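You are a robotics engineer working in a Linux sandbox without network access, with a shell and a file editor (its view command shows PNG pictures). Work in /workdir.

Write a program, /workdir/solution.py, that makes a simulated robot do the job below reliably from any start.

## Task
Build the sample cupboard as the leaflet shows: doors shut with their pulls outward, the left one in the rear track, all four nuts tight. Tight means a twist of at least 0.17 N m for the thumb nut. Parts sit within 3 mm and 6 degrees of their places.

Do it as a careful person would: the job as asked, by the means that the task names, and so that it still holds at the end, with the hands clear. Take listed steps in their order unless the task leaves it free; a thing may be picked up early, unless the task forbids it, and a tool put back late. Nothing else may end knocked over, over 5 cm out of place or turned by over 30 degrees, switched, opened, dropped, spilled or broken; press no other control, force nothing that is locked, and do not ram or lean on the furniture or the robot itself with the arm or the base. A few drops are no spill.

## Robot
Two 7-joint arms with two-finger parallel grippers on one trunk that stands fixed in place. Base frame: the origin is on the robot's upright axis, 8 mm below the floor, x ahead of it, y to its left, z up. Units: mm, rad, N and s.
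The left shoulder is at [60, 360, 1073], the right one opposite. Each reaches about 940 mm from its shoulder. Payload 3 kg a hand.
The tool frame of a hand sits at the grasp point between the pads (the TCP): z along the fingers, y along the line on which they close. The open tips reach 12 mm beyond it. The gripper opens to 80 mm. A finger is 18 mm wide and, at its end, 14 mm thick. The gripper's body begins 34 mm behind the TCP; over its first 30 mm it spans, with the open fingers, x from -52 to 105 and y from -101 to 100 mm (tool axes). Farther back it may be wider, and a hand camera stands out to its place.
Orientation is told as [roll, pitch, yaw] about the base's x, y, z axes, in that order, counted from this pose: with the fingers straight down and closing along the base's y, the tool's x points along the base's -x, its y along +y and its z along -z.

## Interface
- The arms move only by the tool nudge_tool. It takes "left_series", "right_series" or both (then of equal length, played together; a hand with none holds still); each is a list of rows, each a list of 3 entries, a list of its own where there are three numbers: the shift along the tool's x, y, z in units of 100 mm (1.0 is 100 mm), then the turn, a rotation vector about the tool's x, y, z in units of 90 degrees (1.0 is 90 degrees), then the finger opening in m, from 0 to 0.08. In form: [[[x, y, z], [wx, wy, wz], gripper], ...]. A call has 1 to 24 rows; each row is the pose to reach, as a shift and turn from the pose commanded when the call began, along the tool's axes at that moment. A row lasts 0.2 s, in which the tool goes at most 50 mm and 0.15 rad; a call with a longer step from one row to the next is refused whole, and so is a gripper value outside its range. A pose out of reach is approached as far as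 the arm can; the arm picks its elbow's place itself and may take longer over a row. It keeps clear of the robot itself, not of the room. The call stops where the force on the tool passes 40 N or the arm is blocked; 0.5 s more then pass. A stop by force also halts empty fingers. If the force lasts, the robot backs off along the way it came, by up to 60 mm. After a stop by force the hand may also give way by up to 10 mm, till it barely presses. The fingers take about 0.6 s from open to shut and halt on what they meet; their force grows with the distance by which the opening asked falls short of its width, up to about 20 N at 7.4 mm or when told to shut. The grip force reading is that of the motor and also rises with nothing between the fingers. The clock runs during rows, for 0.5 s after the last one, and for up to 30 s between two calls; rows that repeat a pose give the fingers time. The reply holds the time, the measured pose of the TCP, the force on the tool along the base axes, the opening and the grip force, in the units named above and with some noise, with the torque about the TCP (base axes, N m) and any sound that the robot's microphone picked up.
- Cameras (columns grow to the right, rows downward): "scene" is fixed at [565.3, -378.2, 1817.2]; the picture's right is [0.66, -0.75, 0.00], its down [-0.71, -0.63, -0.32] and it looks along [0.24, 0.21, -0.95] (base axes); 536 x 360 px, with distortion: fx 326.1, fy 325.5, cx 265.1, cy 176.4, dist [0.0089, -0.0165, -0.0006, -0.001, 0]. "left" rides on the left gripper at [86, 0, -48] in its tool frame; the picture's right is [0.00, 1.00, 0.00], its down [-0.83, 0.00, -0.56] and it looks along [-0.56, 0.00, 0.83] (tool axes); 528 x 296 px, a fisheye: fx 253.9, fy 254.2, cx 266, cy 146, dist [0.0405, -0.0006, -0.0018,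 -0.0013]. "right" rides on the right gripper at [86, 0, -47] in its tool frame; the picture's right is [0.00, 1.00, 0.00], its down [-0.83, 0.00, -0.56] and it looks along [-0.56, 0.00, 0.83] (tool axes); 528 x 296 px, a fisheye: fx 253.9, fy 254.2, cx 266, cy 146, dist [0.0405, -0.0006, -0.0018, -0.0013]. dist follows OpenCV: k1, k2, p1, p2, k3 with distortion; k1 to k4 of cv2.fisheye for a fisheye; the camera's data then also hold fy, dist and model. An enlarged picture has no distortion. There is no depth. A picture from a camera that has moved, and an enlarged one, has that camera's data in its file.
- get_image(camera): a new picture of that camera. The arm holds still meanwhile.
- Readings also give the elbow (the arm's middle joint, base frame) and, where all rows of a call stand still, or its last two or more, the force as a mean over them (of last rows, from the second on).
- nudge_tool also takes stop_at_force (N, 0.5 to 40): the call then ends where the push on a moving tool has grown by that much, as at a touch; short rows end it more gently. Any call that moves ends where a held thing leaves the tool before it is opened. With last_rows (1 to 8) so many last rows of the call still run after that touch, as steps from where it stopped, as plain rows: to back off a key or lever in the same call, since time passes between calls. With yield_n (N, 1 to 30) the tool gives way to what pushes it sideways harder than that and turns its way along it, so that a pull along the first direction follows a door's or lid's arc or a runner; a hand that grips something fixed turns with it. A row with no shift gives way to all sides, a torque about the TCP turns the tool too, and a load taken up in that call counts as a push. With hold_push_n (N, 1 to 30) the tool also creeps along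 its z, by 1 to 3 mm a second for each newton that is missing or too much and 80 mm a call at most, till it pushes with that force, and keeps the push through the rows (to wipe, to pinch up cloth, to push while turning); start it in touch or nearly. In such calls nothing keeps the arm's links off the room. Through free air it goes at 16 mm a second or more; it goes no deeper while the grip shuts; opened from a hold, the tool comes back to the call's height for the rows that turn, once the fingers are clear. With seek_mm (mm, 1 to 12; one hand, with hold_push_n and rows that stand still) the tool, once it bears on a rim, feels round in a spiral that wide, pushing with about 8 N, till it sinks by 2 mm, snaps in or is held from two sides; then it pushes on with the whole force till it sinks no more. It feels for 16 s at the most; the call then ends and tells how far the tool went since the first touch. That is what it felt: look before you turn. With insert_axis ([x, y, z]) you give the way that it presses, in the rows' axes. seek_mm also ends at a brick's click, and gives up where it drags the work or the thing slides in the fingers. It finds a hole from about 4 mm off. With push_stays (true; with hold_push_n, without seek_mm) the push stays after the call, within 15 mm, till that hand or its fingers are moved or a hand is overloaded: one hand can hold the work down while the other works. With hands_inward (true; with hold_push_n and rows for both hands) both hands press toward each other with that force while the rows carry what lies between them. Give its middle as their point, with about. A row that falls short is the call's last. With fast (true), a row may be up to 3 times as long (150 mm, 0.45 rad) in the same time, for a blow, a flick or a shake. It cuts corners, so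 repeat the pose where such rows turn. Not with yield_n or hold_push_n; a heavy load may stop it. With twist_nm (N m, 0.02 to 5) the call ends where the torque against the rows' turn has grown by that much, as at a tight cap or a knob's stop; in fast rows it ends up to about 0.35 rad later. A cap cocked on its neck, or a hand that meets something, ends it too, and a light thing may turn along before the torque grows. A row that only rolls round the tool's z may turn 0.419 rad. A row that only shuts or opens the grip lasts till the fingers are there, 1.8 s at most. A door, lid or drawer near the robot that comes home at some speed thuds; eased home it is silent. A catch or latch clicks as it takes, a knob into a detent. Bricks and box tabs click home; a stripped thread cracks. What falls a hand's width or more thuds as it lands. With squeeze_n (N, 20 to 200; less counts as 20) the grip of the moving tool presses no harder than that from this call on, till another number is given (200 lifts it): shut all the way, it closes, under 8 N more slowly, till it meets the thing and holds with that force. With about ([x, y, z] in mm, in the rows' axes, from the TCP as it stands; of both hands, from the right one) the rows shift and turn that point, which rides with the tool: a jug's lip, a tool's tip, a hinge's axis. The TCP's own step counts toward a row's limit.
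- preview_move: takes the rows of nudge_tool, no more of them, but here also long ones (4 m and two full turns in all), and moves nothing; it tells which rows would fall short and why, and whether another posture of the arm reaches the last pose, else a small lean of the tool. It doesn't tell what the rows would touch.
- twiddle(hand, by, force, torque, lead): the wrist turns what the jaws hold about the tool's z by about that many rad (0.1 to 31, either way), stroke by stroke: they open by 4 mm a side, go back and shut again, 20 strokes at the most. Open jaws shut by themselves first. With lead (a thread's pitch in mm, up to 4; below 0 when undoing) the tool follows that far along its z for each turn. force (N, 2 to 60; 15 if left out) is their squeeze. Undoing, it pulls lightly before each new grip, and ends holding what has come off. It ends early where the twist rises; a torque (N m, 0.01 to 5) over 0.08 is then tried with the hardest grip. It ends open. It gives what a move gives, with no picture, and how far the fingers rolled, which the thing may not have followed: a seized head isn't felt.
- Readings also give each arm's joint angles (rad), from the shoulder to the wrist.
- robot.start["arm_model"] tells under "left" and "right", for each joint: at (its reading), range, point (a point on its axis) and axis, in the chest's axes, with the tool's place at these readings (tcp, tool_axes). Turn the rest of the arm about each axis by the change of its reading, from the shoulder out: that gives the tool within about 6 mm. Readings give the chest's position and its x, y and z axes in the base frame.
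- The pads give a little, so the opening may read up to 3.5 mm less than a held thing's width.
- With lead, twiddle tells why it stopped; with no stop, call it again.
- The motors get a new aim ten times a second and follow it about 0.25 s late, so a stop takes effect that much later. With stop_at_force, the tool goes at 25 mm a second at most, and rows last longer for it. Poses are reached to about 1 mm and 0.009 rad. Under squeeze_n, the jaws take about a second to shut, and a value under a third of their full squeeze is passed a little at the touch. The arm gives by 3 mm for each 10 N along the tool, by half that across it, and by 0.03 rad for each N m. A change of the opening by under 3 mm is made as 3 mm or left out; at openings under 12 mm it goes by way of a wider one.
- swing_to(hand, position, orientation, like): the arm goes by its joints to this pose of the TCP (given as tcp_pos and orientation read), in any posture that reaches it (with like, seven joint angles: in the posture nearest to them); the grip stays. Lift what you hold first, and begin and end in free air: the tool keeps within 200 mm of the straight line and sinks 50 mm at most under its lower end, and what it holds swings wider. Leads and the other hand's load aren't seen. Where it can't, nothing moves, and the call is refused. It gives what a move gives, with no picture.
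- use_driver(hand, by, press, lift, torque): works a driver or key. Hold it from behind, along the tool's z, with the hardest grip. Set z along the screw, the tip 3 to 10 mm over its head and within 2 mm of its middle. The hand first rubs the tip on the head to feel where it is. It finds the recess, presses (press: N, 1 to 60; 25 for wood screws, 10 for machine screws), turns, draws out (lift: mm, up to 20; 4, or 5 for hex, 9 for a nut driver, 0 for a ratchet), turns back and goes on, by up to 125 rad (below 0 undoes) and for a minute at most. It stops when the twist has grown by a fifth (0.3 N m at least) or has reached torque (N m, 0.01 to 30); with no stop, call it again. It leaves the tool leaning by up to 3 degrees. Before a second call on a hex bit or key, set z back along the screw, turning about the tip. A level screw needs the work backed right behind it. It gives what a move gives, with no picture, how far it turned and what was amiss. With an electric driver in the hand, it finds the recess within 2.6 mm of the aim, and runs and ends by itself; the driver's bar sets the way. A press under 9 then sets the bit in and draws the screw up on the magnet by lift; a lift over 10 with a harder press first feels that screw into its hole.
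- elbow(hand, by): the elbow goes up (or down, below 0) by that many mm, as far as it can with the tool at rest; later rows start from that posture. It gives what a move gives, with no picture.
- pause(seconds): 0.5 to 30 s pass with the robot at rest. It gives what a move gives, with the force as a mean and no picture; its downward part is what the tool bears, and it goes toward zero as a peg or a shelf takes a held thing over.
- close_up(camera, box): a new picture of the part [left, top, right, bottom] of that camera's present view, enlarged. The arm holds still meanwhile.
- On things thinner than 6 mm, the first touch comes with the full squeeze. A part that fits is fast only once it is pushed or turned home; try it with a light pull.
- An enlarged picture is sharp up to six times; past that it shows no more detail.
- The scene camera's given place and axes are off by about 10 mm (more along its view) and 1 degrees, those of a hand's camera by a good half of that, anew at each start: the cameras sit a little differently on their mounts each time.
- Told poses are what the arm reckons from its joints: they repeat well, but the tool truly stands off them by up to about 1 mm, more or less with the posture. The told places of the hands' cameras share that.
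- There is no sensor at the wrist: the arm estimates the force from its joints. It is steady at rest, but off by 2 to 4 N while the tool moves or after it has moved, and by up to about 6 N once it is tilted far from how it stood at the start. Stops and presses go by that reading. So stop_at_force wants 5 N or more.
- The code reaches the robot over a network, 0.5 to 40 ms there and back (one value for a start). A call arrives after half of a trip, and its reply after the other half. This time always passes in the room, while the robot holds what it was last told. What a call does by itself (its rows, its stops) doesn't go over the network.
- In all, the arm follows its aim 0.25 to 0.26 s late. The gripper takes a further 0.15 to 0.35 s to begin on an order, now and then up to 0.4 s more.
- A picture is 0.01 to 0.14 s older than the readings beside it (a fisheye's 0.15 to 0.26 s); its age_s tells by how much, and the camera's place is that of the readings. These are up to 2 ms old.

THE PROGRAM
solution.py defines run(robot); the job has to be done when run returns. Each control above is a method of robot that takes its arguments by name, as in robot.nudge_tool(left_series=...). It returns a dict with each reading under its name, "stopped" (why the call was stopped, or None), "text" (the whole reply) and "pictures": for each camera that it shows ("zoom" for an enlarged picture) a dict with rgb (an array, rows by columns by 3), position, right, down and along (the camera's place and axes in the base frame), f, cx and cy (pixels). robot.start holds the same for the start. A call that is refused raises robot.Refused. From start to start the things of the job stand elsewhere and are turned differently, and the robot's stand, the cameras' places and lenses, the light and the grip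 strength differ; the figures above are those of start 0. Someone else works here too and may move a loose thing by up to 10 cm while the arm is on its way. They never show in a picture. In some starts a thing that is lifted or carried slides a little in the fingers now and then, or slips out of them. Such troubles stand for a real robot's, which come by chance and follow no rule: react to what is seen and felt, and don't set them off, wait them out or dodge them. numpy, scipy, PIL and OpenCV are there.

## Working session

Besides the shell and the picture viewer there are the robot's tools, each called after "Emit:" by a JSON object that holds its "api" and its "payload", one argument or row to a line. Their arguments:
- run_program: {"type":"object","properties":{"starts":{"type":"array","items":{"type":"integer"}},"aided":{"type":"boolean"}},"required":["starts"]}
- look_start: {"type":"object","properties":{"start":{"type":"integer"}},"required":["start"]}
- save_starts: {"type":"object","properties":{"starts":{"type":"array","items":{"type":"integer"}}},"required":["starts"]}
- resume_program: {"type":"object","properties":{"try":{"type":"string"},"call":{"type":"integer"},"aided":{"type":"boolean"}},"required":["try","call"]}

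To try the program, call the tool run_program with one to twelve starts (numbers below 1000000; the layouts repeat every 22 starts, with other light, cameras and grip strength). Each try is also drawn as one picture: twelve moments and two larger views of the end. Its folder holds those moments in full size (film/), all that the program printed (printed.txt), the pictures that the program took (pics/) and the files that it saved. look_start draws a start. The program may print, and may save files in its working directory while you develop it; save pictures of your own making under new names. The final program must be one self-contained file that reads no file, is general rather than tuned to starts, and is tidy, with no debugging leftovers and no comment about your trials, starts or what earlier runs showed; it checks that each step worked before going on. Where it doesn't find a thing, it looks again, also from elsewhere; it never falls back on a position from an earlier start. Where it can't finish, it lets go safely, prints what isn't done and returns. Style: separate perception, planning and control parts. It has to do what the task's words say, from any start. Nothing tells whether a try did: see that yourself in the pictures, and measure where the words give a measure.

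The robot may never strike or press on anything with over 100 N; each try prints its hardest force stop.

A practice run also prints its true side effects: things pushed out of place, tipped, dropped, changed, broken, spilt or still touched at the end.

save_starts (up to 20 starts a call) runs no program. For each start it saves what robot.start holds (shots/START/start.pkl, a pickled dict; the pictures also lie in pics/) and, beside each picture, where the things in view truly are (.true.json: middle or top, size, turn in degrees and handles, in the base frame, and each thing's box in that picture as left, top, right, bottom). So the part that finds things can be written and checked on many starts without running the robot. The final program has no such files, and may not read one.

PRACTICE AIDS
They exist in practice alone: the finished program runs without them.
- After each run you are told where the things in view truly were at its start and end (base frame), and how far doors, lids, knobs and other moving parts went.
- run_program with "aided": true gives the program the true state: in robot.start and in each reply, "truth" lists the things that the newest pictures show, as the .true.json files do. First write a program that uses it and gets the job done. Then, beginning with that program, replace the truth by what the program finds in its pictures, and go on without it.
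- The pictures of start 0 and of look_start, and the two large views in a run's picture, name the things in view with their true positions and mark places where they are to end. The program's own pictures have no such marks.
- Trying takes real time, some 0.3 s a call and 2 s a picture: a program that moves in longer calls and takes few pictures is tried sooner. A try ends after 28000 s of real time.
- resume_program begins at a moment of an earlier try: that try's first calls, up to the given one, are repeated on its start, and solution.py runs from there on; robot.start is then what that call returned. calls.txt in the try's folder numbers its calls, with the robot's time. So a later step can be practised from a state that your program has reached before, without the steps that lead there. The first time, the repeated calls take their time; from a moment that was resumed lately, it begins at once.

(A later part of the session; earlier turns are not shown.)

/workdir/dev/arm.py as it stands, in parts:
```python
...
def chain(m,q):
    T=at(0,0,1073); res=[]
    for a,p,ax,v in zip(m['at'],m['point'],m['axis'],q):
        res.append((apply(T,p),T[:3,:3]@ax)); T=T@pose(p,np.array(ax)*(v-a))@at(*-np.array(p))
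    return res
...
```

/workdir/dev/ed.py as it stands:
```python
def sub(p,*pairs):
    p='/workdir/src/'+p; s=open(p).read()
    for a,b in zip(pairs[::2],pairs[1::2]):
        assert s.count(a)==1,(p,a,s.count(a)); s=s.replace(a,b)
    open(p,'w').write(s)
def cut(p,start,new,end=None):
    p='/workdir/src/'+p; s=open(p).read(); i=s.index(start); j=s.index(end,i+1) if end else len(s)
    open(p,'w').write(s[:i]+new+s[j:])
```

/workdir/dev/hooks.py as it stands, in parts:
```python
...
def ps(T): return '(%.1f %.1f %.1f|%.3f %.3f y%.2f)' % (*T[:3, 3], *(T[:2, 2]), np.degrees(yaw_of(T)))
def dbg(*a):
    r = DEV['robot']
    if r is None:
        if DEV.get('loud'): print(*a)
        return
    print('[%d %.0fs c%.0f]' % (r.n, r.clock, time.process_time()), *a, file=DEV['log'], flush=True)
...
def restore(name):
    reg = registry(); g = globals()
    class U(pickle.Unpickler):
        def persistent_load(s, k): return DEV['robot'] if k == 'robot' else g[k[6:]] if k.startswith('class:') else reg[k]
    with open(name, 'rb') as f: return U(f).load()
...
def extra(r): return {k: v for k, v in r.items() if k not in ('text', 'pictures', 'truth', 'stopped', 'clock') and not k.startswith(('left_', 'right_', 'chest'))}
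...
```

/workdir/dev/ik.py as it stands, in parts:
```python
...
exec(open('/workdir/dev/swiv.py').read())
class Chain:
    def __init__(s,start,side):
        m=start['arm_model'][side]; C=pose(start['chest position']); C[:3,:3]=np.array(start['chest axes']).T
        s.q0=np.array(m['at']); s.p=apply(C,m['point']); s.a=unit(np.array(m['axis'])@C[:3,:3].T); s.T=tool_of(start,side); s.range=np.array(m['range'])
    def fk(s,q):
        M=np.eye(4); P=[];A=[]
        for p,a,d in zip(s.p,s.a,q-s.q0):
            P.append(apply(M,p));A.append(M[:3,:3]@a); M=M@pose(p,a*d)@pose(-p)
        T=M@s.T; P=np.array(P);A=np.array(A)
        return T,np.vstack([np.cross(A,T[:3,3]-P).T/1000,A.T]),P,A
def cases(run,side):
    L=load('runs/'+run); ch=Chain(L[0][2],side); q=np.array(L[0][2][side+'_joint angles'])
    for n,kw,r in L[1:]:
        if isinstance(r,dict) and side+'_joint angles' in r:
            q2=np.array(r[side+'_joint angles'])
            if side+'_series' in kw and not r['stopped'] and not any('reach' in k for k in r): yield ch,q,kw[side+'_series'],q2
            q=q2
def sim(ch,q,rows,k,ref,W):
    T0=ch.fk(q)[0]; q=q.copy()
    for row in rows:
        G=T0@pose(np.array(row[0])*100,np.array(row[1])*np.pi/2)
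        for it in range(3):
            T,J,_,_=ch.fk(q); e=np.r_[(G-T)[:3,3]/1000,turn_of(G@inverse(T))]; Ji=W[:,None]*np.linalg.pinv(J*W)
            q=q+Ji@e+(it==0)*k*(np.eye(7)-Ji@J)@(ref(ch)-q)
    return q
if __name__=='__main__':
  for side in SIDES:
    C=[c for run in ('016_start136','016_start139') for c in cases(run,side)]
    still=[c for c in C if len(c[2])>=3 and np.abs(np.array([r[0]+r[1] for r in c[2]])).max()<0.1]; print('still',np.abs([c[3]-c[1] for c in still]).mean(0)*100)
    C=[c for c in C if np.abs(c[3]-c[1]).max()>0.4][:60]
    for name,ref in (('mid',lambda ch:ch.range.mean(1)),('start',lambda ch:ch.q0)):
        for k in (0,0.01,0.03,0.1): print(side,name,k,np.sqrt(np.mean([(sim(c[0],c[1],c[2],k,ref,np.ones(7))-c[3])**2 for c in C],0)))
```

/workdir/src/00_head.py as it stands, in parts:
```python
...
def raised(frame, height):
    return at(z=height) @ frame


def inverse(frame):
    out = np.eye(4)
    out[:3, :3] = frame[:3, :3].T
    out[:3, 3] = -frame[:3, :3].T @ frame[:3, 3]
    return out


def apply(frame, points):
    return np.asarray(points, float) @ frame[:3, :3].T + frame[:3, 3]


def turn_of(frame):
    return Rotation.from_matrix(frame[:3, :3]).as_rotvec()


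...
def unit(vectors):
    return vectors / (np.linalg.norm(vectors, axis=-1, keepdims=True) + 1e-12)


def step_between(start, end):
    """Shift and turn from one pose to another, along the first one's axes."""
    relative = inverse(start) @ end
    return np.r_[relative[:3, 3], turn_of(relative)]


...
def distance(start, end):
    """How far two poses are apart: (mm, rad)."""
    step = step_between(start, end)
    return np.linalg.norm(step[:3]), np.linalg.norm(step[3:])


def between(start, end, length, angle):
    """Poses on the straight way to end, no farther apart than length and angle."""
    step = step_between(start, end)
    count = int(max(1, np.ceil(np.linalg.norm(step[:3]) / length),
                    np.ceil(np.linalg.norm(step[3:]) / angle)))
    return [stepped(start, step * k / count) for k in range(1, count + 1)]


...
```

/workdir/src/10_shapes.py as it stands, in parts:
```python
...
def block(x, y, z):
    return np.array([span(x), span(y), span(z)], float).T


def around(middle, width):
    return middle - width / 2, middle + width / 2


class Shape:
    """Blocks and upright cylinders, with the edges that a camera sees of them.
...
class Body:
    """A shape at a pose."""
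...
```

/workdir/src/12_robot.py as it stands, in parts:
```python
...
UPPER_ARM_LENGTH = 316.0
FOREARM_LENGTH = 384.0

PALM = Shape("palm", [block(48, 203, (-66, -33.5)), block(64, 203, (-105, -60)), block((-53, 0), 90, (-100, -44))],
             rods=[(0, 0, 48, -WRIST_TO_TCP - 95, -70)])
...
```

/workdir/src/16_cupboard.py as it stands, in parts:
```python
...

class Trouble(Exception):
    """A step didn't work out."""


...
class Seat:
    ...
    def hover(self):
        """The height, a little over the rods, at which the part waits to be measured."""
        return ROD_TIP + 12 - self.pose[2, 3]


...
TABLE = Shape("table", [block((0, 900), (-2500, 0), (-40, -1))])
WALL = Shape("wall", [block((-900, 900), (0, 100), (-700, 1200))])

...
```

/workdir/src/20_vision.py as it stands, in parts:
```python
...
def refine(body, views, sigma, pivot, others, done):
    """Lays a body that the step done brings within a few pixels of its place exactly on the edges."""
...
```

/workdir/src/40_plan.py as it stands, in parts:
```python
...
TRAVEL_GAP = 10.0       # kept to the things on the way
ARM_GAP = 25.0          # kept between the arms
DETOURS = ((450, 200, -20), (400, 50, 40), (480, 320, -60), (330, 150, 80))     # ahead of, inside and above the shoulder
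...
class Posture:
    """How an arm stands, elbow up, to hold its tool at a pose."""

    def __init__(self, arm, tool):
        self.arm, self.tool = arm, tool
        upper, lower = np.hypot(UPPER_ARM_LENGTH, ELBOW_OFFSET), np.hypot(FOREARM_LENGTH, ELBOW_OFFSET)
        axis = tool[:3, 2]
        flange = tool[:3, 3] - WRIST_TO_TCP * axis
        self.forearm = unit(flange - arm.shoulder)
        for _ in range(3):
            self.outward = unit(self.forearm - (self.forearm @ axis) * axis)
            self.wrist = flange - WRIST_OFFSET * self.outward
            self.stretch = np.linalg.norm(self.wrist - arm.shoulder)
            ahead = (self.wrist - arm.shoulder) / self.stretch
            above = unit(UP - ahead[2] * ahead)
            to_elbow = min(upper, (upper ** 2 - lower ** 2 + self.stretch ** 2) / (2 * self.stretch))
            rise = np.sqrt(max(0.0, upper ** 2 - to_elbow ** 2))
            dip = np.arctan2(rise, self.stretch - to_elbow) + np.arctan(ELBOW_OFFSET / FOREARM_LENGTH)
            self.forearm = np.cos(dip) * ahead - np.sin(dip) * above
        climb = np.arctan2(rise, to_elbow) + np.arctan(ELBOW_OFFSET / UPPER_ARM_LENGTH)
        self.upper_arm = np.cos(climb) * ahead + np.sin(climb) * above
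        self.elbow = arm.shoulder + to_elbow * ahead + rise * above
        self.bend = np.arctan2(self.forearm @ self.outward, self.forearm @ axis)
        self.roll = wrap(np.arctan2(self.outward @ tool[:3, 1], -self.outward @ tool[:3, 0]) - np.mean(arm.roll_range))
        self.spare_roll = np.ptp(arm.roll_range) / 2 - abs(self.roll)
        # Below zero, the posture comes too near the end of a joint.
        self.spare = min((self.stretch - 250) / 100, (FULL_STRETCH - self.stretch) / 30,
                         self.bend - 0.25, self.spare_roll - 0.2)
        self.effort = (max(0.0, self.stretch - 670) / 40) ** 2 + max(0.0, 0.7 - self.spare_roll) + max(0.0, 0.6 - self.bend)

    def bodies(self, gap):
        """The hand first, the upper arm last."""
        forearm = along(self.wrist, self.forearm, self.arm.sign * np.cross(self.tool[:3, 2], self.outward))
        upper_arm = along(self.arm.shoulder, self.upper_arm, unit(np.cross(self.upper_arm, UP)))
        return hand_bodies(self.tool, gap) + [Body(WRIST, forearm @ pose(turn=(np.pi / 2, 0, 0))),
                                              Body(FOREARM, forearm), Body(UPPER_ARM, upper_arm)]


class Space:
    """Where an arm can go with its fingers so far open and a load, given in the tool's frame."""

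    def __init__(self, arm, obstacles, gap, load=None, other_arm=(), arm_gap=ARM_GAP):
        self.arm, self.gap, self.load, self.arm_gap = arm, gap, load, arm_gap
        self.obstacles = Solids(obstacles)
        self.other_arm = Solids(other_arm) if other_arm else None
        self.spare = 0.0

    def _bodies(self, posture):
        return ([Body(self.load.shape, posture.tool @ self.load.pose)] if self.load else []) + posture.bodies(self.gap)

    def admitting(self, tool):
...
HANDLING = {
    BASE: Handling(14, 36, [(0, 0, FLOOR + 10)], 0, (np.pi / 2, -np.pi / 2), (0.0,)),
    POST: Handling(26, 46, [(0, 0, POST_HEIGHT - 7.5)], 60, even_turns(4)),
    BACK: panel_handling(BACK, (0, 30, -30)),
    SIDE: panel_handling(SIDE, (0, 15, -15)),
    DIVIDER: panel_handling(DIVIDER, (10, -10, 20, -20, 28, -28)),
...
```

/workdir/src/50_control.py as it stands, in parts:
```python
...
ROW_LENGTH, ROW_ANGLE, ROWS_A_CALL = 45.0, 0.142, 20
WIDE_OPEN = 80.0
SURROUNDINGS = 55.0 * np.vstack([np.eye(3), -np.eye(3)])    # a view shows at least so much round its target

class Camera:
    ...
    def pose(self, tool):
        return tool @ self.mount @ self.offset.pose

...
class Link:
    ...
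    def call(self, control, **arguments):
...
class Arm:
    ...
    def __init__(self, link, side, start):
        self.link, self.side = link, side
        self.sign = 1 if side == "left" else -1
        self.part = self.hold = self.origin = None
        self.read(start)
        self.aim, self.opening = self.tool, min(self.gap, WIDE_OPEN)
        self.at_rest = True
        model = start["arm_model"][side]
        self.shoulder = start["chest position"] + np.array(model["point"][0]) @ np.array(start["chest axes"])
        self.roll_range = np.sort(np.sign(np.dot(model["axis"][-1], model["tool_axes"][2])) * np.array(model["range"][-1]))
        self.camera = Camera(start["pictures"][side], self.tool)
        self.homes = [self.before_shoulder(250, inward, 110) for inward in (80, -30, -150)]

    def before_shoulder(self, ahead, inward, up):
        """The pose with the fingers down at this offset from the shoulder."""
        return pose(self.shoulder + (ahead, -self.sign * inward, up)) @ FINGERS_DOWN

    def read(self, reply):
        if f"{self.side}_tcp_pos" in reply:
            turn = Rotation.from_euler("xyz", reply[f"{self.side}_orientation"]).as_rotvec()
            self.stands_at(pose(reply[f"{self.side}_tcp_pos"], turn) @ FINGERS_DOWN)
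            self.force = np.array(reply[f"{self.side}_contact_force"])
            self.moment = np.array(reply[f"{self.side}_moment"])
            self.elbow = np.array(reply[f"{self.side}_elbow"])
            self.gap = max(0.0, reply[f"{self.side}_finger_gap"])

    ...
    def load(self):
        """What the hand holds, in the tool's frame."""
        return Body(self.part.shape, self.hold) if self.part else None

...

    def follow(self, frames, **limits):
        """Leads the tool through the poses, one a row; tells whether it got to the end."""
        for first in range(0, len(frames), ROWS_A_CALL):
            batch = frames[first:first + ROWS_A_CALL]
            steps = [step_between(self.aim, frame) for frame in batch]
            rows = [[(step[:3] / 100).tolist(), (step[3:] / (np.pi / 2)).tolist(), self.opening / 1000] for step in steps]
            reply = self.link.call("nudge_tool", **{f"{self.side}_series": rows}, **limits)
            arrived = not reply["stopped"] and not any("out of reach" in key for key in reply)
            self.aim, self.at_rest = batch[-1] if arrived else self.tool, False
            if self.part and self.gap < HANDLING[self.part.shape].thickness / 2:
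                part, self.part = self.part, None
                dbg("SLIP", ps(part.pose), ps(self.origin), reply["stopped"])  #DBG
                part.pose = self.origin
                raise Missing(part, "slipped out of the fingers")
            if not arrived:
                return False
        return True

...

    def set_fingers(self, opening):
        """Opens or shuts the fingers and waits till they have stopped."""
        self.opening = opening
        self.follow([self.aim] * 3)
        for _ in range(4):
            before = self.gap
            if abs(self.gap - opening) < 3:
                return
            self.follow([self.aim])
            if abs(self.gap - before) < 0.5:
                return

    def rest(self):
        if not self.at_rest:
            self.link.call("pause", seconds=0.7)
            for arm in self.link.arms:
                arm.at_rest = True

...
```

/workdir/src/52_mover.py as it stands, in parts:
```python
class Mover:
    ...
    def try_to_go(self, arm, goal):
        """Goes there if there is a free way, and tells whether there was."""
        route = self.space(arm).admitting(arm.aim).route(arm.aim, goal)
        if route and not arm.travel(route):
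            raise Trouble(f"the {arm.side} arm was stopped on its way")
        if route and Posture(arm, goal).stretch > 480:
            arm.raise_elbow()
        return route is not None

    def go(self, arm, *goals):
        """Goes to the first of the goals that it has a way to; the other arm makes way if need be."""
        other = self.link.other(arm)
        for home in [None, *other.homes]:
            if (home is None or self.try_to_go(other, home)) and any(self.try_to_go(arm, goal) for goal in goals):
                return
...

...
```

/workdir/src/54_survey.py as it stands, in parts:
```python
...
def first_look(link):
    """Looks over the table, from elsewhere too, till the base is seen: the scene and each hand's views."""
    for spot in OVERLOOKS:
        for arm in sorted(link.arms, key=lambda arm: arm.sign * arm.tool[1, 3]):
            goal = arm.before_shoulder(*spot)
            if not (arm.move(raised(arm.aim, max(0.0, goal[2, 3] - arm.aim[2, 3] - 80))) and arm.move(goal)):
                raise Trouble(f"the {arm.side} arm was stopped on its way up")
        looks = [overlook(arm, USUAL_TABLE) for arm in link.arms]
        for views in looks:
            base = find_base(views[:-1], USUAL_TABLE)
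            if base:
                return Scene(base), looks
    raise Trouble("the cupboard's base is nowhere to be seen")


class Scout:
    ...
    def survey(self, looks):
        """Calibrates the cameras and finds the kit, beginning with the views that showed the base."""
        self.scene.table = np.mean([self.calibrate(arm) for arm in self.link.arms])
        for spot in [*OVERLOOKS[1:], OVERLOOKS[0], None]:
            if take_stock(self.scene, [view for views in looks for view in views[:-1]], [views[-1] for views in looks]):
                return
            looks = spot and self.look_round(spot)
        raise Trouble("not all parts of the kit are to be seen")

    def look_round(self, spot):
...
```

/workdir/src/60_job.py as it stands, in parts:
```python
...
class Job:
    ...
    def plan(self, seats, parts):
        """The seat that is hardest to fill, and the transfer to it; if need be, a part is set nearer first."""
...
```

View /tmp/m.png

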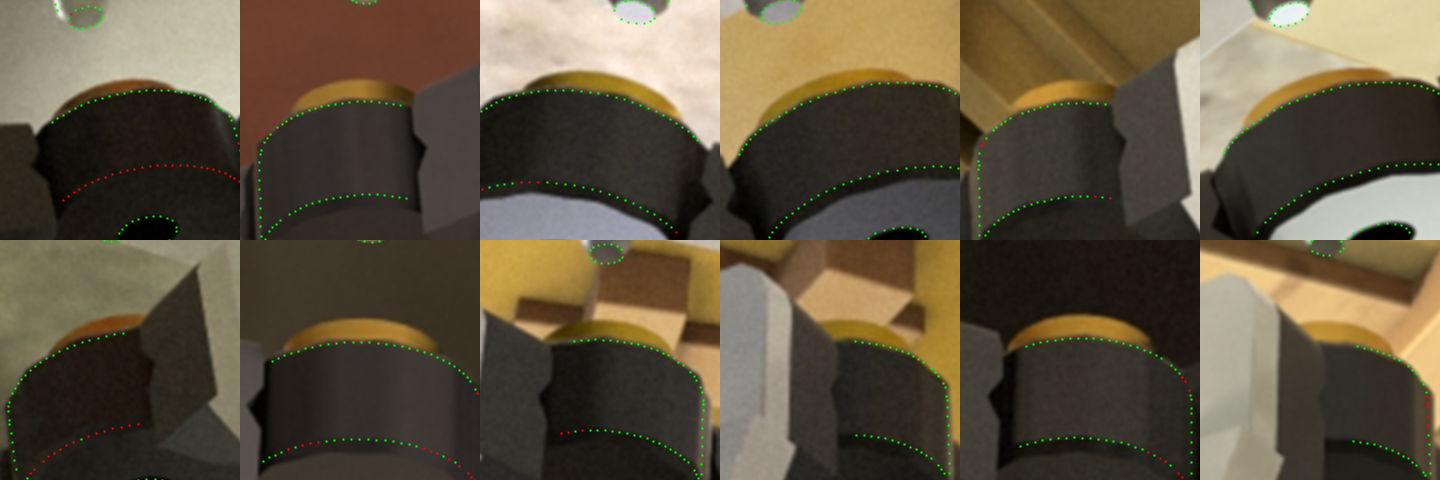

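```bash
cd /workdir && cat > dev/slides.py <<'E'
import sys,re,glob,numpy as np
def nums(l): return [float(x) for x in re.findall(r'-?\d+\.?\d*',l.split(']',1)[1])]
for f in sorted(glob.glob('/workdir/runs/%s*/dbg.txt'%sys.argv[1])):
    seat='pre'; o=[]
    for l in open(f):
        if ' == ' in l: seat=l.split()[-1] if 'panel' not in l else l.split()[-2]
        elif '  held ' in l:
            a=np.array(nums(l))
            if np.linalg.norm(a[:3])>3.8 or (np.abs(a[3:]).max()>25 and seat!='nut'): o.append('%s %s %s'%(l[1:].split()[0],seat,np.int32(np.round(a)).tolist()))
    if o: print(f[-11:-8],'; '.join(o).replace(', ',' '))
E
python3 dev/slides.py 016; grep -h "  facing .*\[" runs/016*/dbg.txt | sed -E 's/.*facing//; s/ +/ /g; s/\.[0-9]+( |\])/ /2g' | tr '\n' ';'; echo;  grep -h "  facing -\?[0-9]*$" runs/016*/dbg.txt | sed 's/.*facing//' | tr -d '\n'
```

```text
136 595 door [0 1 -6 8 2 1]
138 792 nut [0 3 -4 -36 15 0]
140 613 top [-4 0 0 -1 -1 1]; 637 top [2 0 0 9 -33 -1]
141 351 back [-4 1 -1 11 7 2]; 387 side [6 0 -6 3 -70 -2]; 535 shelf [-3 0 -8 13 5 -1]; 656 top [3 0 -9 -1 5 -1]
142 200 post [4 -1 3 -2 -4 2]; 773 nut [2 3 -6 -2 30 0]
 1.4 [197 359 260 ; 8.7 [ 6 -408 263 ; -7.8 [125 305 223 ; -7.1 [ 97 316 225 ; -7.1 [151 376 258 ; -6.0 [-199 348 259 ; -3.4 [-150 293 230 ]; -5.7 [ -23 -409 260 ; -7.3 [100 312 224 ; 2.9 [132 392 257 ; 5.2 [-54 267 198 ;
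 32 50 68 66 14 38 50 73 73 12 25 47 49 66 7 35 32 32 39 45 47 75 77 12 31 31 57 47 11 30 46 58 82 14 14 30 48 60 68 12 32 29 52 66 12 14
```

```bash
cd /workdir && ls runs/016_start134 | grep -v pkl; ls runs/016_start134/film runs/016_start134/pics | head -24 | tr '\n' ' '; tail -3 runs/016_start134/calls.txt | cut -c1-200; du -sh runs/016_start134; for s in 133 134 136 138 140 141 142; do echo $s $(dev/d 016_start$s "touched|inspected" | grep -A1 touched | grep insp | cut -d' ' -f3-6); done
```

```text
calls.txt
dbg.txt
film
film.png
pics
printed.txt
solution.py
v
runs/016_start134/film: 00_0s.png 01_51s.png 02_99s.png 03_161s.png 04_230s.png 05_355s.png 06_490s.png 07_720s.png 08_845s.png 09_1074s.png 10_1385s.png 11_1702s.png  runs/016_start134/pics: 000_left.json 000_left.png 000_right.json 000_right.png 000_scene.json 000_scene.png 007_zoom.json 007_zoom.png 008_zoom.json 757 1693.7 s close_up
758 1698.4 s nudge_tool
759 1701.5 s nudge_tool
151M	runs/016_start134
133 0.34 [-0.23 0.94 -6.81 0.73 [-1.3 -0.14 -0.31 0.71 [1.05 -1.04 0.57
134 0.73 [1.36 -1.04 -0.09 0.66 [-0.01 -2.1 -0.02 0.7 [-2.2 -0.11 -0.24 0.71 [-0.76 0.55 -0.16
136 0.67 [-1.07 1.22 -0.63
138 0.62 [2.6 1.43 -0.42 0.65 [-3.65 -2.83 -0.23 0.64 [0.45 0.21 -0.73 0.64 [3.14 1.15 -0.14
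140 0.68 [-1.53 -5.77 0.08 0.71 [1.21 -0.39 -0.36 0.66 [-1.96 0.63 -0.35 0.3 [1.67 -1.73 -0.61
141 0.73 [-0.51 -1.48 -1.13 0.74 [0.55 1.02 0.81 0.36 [-2.3 -0.16 -1.25 0.71 [-1.54 0.14 0.39
142 0.72 [1.28 0.86 -0.37 0.75 [-1.55 0.21 -0.35 0.62 [-0.27 0.51 -0.12 0.62 [-1.56 -0.14 -1.59
```

```bash
cd /workdir && cat > /tmp/e.py <<'E'
exec(open('/workdir/dev/ed.py').read())
# ---- robot's shapes and joints
sub('12_robot.py','''FOREARM_LENGTH = 384.0
''','''FOREARM_LENGTH = 384.0
ELBOW_SIZE = 128.0      # the elbow's middle keeps at least so far from a wall
''')
s=open('/workdir/src/12_robot.py').read().rstrip('\n')
open('/workdir/src/12_robot.py','w').write(s+'''


class Chain:
    """An arm's joints, from the model that the robot tells."""

    def __init__(self, model, chest, tool):
        self.zero, self.tool = np.array(model["at"]), tool
        self.points, self.axes = apply(chest, model["point"]), unit(np.array(model["axis"]) @ chest[:3, :3].T)
        self.ranges = np.array(model["range"])

    def allows(self, joints):
        return (np.abs(joints - self.ranges.mean(1)) < np.ptp(self.ranges, axis=1) / 2 - 0.03).all()

    def forward(self, joints):
        """The tool's pose, the elbow, and how each joint moves the tool."""
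        moved, points, axes = np.eye(4), [], []
        for point, axis, angle in zip(self.points, self.axes, joints - self.zero):
            points.append(apply(moved, point))
            axes.append(moved[:3, :3] @ axis)
            moved = moved @ pose(point, axis * angle) @ pose(-point)
        tool = moved @ self.tool
        return tool, points[3], np.c_[np.cross(axes, tool[:3, 3] - points), axes].T

    def reach(self, joints, goal):
        """The joint angles and the elbow at a nearby pose, reached as rows do it: with the least change."""
        for _ in range(3):
            tool, elbow, slope = self.forward(joints)
            joints = joints + np.linalg.pinv(slope) @ np.r_[(goal - tool)[:3, 3], turn_of(goal @ inverse(tool))]
        return joints, elbow

    def swivels(self, joints, sign):
        """Joint angles and elbows as the arm swivels one way round with its tool at rest."""
        tool, _, slope = self.forward(joints)
        way = sign * np.linalg.svd(slope)[2][-1]
        for _ in range(10):
            idle = np.linalg.svd(self.forward(joints)[2])[2][-1]
            way = idle * np.sign(idle @ way)
            joints, elbow = self.reach(joints + 0.18 * way, tool)
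            yield joints, elbow


''')
sub('16_cupboard.py','block((-900, 900), (0, 100), (-700, 1200))','block((-900, 900), (-12, 100), (-700, 1200))',
 'return ROD_TIP + 12 - self.pose[2, 3]','return ROD_TIP + 12 + SAG - self.pose[2, 3]',
'''class Trouble(''','''SAG = 12.0      # how far a part may have slid down in the fingers


class Trouble(''')
sub('16_cupboard.py','=\n\n\nSAG','=\n\nSAG')
# ---- planning
sub('40_plan.py','''ARM_GAP = 25.0 ''','''WALL_GAP = 170.0        # planned between the elbow's middle and the wall
ARM_GAP = 25.0 ''',
'"""How an arm stands, elbow up, to hold its tool at a pose."""','"""How an arm stands to hold its tool at a pose: elbow up, but leaning away from a near wall."""',
'''            dip = np''','''            aside = np.cross(above, ahead)
            lack = WALL_GAP - arm.wall_gap(arm.shoulder + to_elbow * ahead + rise * above)
            swivel = np.clip(lack / max(1.0, rise * aside @ arm.wall[:3, 1]), 0, 0.7)
            above = np.cos(swivel) * above - np.sin(swivel) * aside
            dip = np''',
'''                         self.bend - 0.25, self.spare_roll - 0.2)''','''                         self.bend - 0.25, self.spare_roll - 0.2, (arm.wall_gap(self.elbow) - WALL_GAP + 20) / 100)''',
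'comes too near the end of a joint.','comes too near the wall or the end of a joint.',
'''        return ([Body(self.load.shape, posture.tool @ self.load.pose)] if self.load else []) + posture.bodies(self.gap)
''','''        loads = [Body(self.load.shape, raised(posture.tool, -sag) @ self.load.pose) for sag in (0, SAG) if self.load]
        return loads + posture.bodies(self.gap)
''')
# ---- control
sub('50_control.py','''        self.shoulder = start["chest position"] + np.array(model["point"][0]) @ np.array(start["chest axes"])
''','''        chest = pose(start["chest position"], Rotation.from_matrix(np.transpose(start["chest axes"])).as_rotvec())
        self.chain = Chain(model, chest, self.tool)
        self.shoulder = self.chain.points[0]
        self.wall = at(y=abs(self.shoulder[1]) + ELBOW_SIZE + 20)      # supposed to be close by till it is seen
''',
'''        self.homes = [self.before_shoulder(250, inward, 110) for inward in (80, -30, -150)]
''','''        self.homes = [self.before_shoulder(250, inward, 110) for inward in (80, -30, -150)]

    def wall_gap(self, point):
        return (self.wall[:3, 3] - point) @ self.wall[:3, 1]
''',
'''            self.elbow = np.array(reply[f"{self.side}_elbow"])
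''','''            self.joints = np.array(reply[f"{self.side}_joint angles"])
''',
'WIDE_OPEN = 80.0\n','ELBOW_PLAY = 120.0      # how far the elbow may stray from its planned place on the way\nWIDE_OPEN = 80.0\n')
cut('50_control.py','    def follow(','''    def _series(self, frames):
        steps = [step_between(self.aim, frame) for frame in frames]
        return {f"{self.side}_series": [[(step[:3] / 100).tolist(), (step[3:] / (np.pi / 2)).tolist(), self.opening / 1000]
                                        for step in steps]}

    def _drive(self, control, goal, **arguments):
        """Makes a call that moves the tool; tells whether it got to the goal."""
        reply = self.link.call(control, **arguments)
        arrived = not reply["stopped"] and not any("out of reach" in key for key in reply)
        self.aim, self.at_rest = goal if arrived else self.tool, False
        if self.part and self.gap < HANDLING[self.part.shape].thickness / 2:
            part, self.part = self.part, None
            dbg("SLIP", ps(part.pose), ps(self.origin), reply["stopped"])  #DBG
            part.pose = self.origin
            raise Trouble(f"the {part.shape.name} slipped out of the fingers")
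        return arrived

    def follow(self, frames, **limits):
        """Leads the tool through the poses, one a row; tells whether it got to the end."""
        batches = [frames[first:first + ROWS_A_CALL] for first in range(0, len(frames), ROWS_A_CALL)]
        return all(self._drive("nudge_tool", batch[-1], **self._series(batch), **limits) for batch in batches)

    def move(self, goal, row=ROW_LENGTH, **limits):
        return self.follow(between(self.aim, goal, row, ROW_ANGLE), **limits)

    def travel(self, frames):
        """Follows a route of close poses, fast but gently at both ends; tells whether the arm could reach them all."""
        rows = [self.aim]
        for k, (frame, following) in enumerate(zip(frames, frames[1:])):
            length, angle = distance(rows[-1], following)
            if length > ROW_LENGTH or angle > ROW_ANGLE or k in (0, len(frames) - 2):
                rows.append(frame)
        rows = rows[1:] + frames[-1:]
        while rows:
            batch = rows[:self.set_elbow(rows[:ROWS_A_CALL])]
            if not batch or any("fall short" in key for key in self.link.call("preview_move", **self._series(batch))):
                dbg("SHORT", self.side, len(batch), len(rows))  #DBG
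                return False
            if not self.follow(batch):
                raise Trouble(f"the {self.side} arm was stopped on its way")
            rows = rows[len(batch):]
        self.set_elbow([self.aim])
        return True

    def set_elbow(self, rows):
        """Swivels the elbow, if that helps it to keep to its plan along the rows; tells how many it can then do."""
        joints, count = plan_swivel(self, rows)
        if joints is not self.joints:
            turn = Rotation.from_matrix((self.aim @ FINGERS_DOWN)[:3, :3]).as_euler("xyz")
            if not self._drive("swing_to", self.aim, hand=self.side, position=self.aim[:3, 3].tolist(),
                               orientation=turn.tolist(), like=joints.tolist()):
                raise Trouble(f"the {self.side} elbow was stopped")
        return count

    def twiddle(self, angle, pitch, torque):
        """Screws down what is between the open fingers; tells why it stopped, if it did."""
        reply = self.link.call("twiddle", hand=self.side, by=angle, lead=pitch, torque=torque)
        dbg("  twiddle", round(angle, 1), (self.tool - self.aim)[:3, 3], self.gap, reply["stopped"], extra(reply))  #DBG
        self.aim, self.at_rest = self.tool, False
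        return reply["stopped"] or ""

''','    def set_fingers')
sub('40_plan.py','''class Space:''','''def plan_swivel(arm, rows):
    """The joint angles with which to begin the rows, and for how many of them the elbow then keeps near its plan."""
    planned = [Posture(arm, row).elbow for row in rows]

    def course(start):
        joints, stray = start, 0.0
        for count, (row, wanted) in enumerate(zip(rows, planned)):
            joints, elbow = arm.chain.reach(joints, row)
            stray = np.linalg.norm(elbow - wanted)
            if stray > ELBOW_PLAY or arm.wall_gap(elbow) < ELBOW_SIZE or not arm.chain.allows(joints):
                return 1000 * (len(rows) - count) + stray, count
        return stray + max(0.0, WALL_GAP - arm.wall_gap(elbow)) + 45 * (start is not arm.joints), len(rows)

    options = [(*course(arm.joints), arm.joints)]
    least = min(ELBOW_SIZE, arm.wall_gap(arm.chain.forward(arm.joints)[1]))
    for sign in SIGNS if options[0][0] > 55 else ():
        for joints, elbow in arm.chain.swivels(arm.joints, sign):
            if arm.wall_gap(elbow) < least:
                break
            if arm.chain.allows(joints):
                options.append((*course(joints), joints))
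    _, count, joints = min(options, key=lambda option: option[0])
    return joints, count


class Space:''','ARM_GAP = 25.0 ','ELBOW_PLAY = 120.0      # how far the elbow may stray from its planned place on the way\nARM_GAP = 25.0 ')
sub('50_control.py','ELBOW_PLAY = 120.0      # how far the elbow may stray from its planned place on the way\n','')
cut('52_mover.py','        if route and not arm.travel','''        return route is not None and arm.travel(route)

''','    def go(')
sub('54_survey.py','''            if not (arm.move(raised(arm.aim, max(0.0, goal[2, 3] - arm.aim[2, 3] - 80))) and arm.move(goal)):
                raise Trouble(f"the {arm.side} arm was stopped on its way up")
''','''            above = raised(arm.aim, max(0.0, goal[2, 3] - arm.aim[2, 3] - 80))
            arm.travel(between(arm.aim, above, 22, 0.07) + between(above, goal, 22, 0.07))
''','''[views[-1] for views in looks]):
                return
''','''[views[-1] for views in looks]):
                for arm in self.link.arms:
                    arm.wall = self.scene.corner
                return
''')
E
python3 /tmp/e.py; cat > /tmp/t.py <<'E'
exec(open('/workdir/dev/vis.py').read())
R={}
for f in sorted(glob.glob('/workdir/runs/016*/facing*.pkl')):
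    D=restore(f); st=[x for x in D['scene'].fixtures if x.shape is STAND][0]
    for w in (7,8,9,10):
      for h in (36,40,42,44,48,52,56):
        sh=Shape('p',[block(240,47.6,(0,12))]+[block(around(x,w),w,(12,h)) for x in PEGS])
        R.setdefault((w,h),[]).append(refine(Body(sh,st.pose),D['views'],np.array([2,2,1,.002,.002,.01]),st.pose,[],np.zeros(6)).score)
print(sorted((round(np.mean(v),3),k) for k,v in R.items())[-5:])
E
python3 /tmp/t.py
```

```text
[(np.float64(0.559), (10, 36)), (np.float64(0.567), (7, 40)), (np.float64(0.594), (9, 36)), (np.float64(0.646), (8, 36)), (np.float64(0.708), (7, 36))]
```

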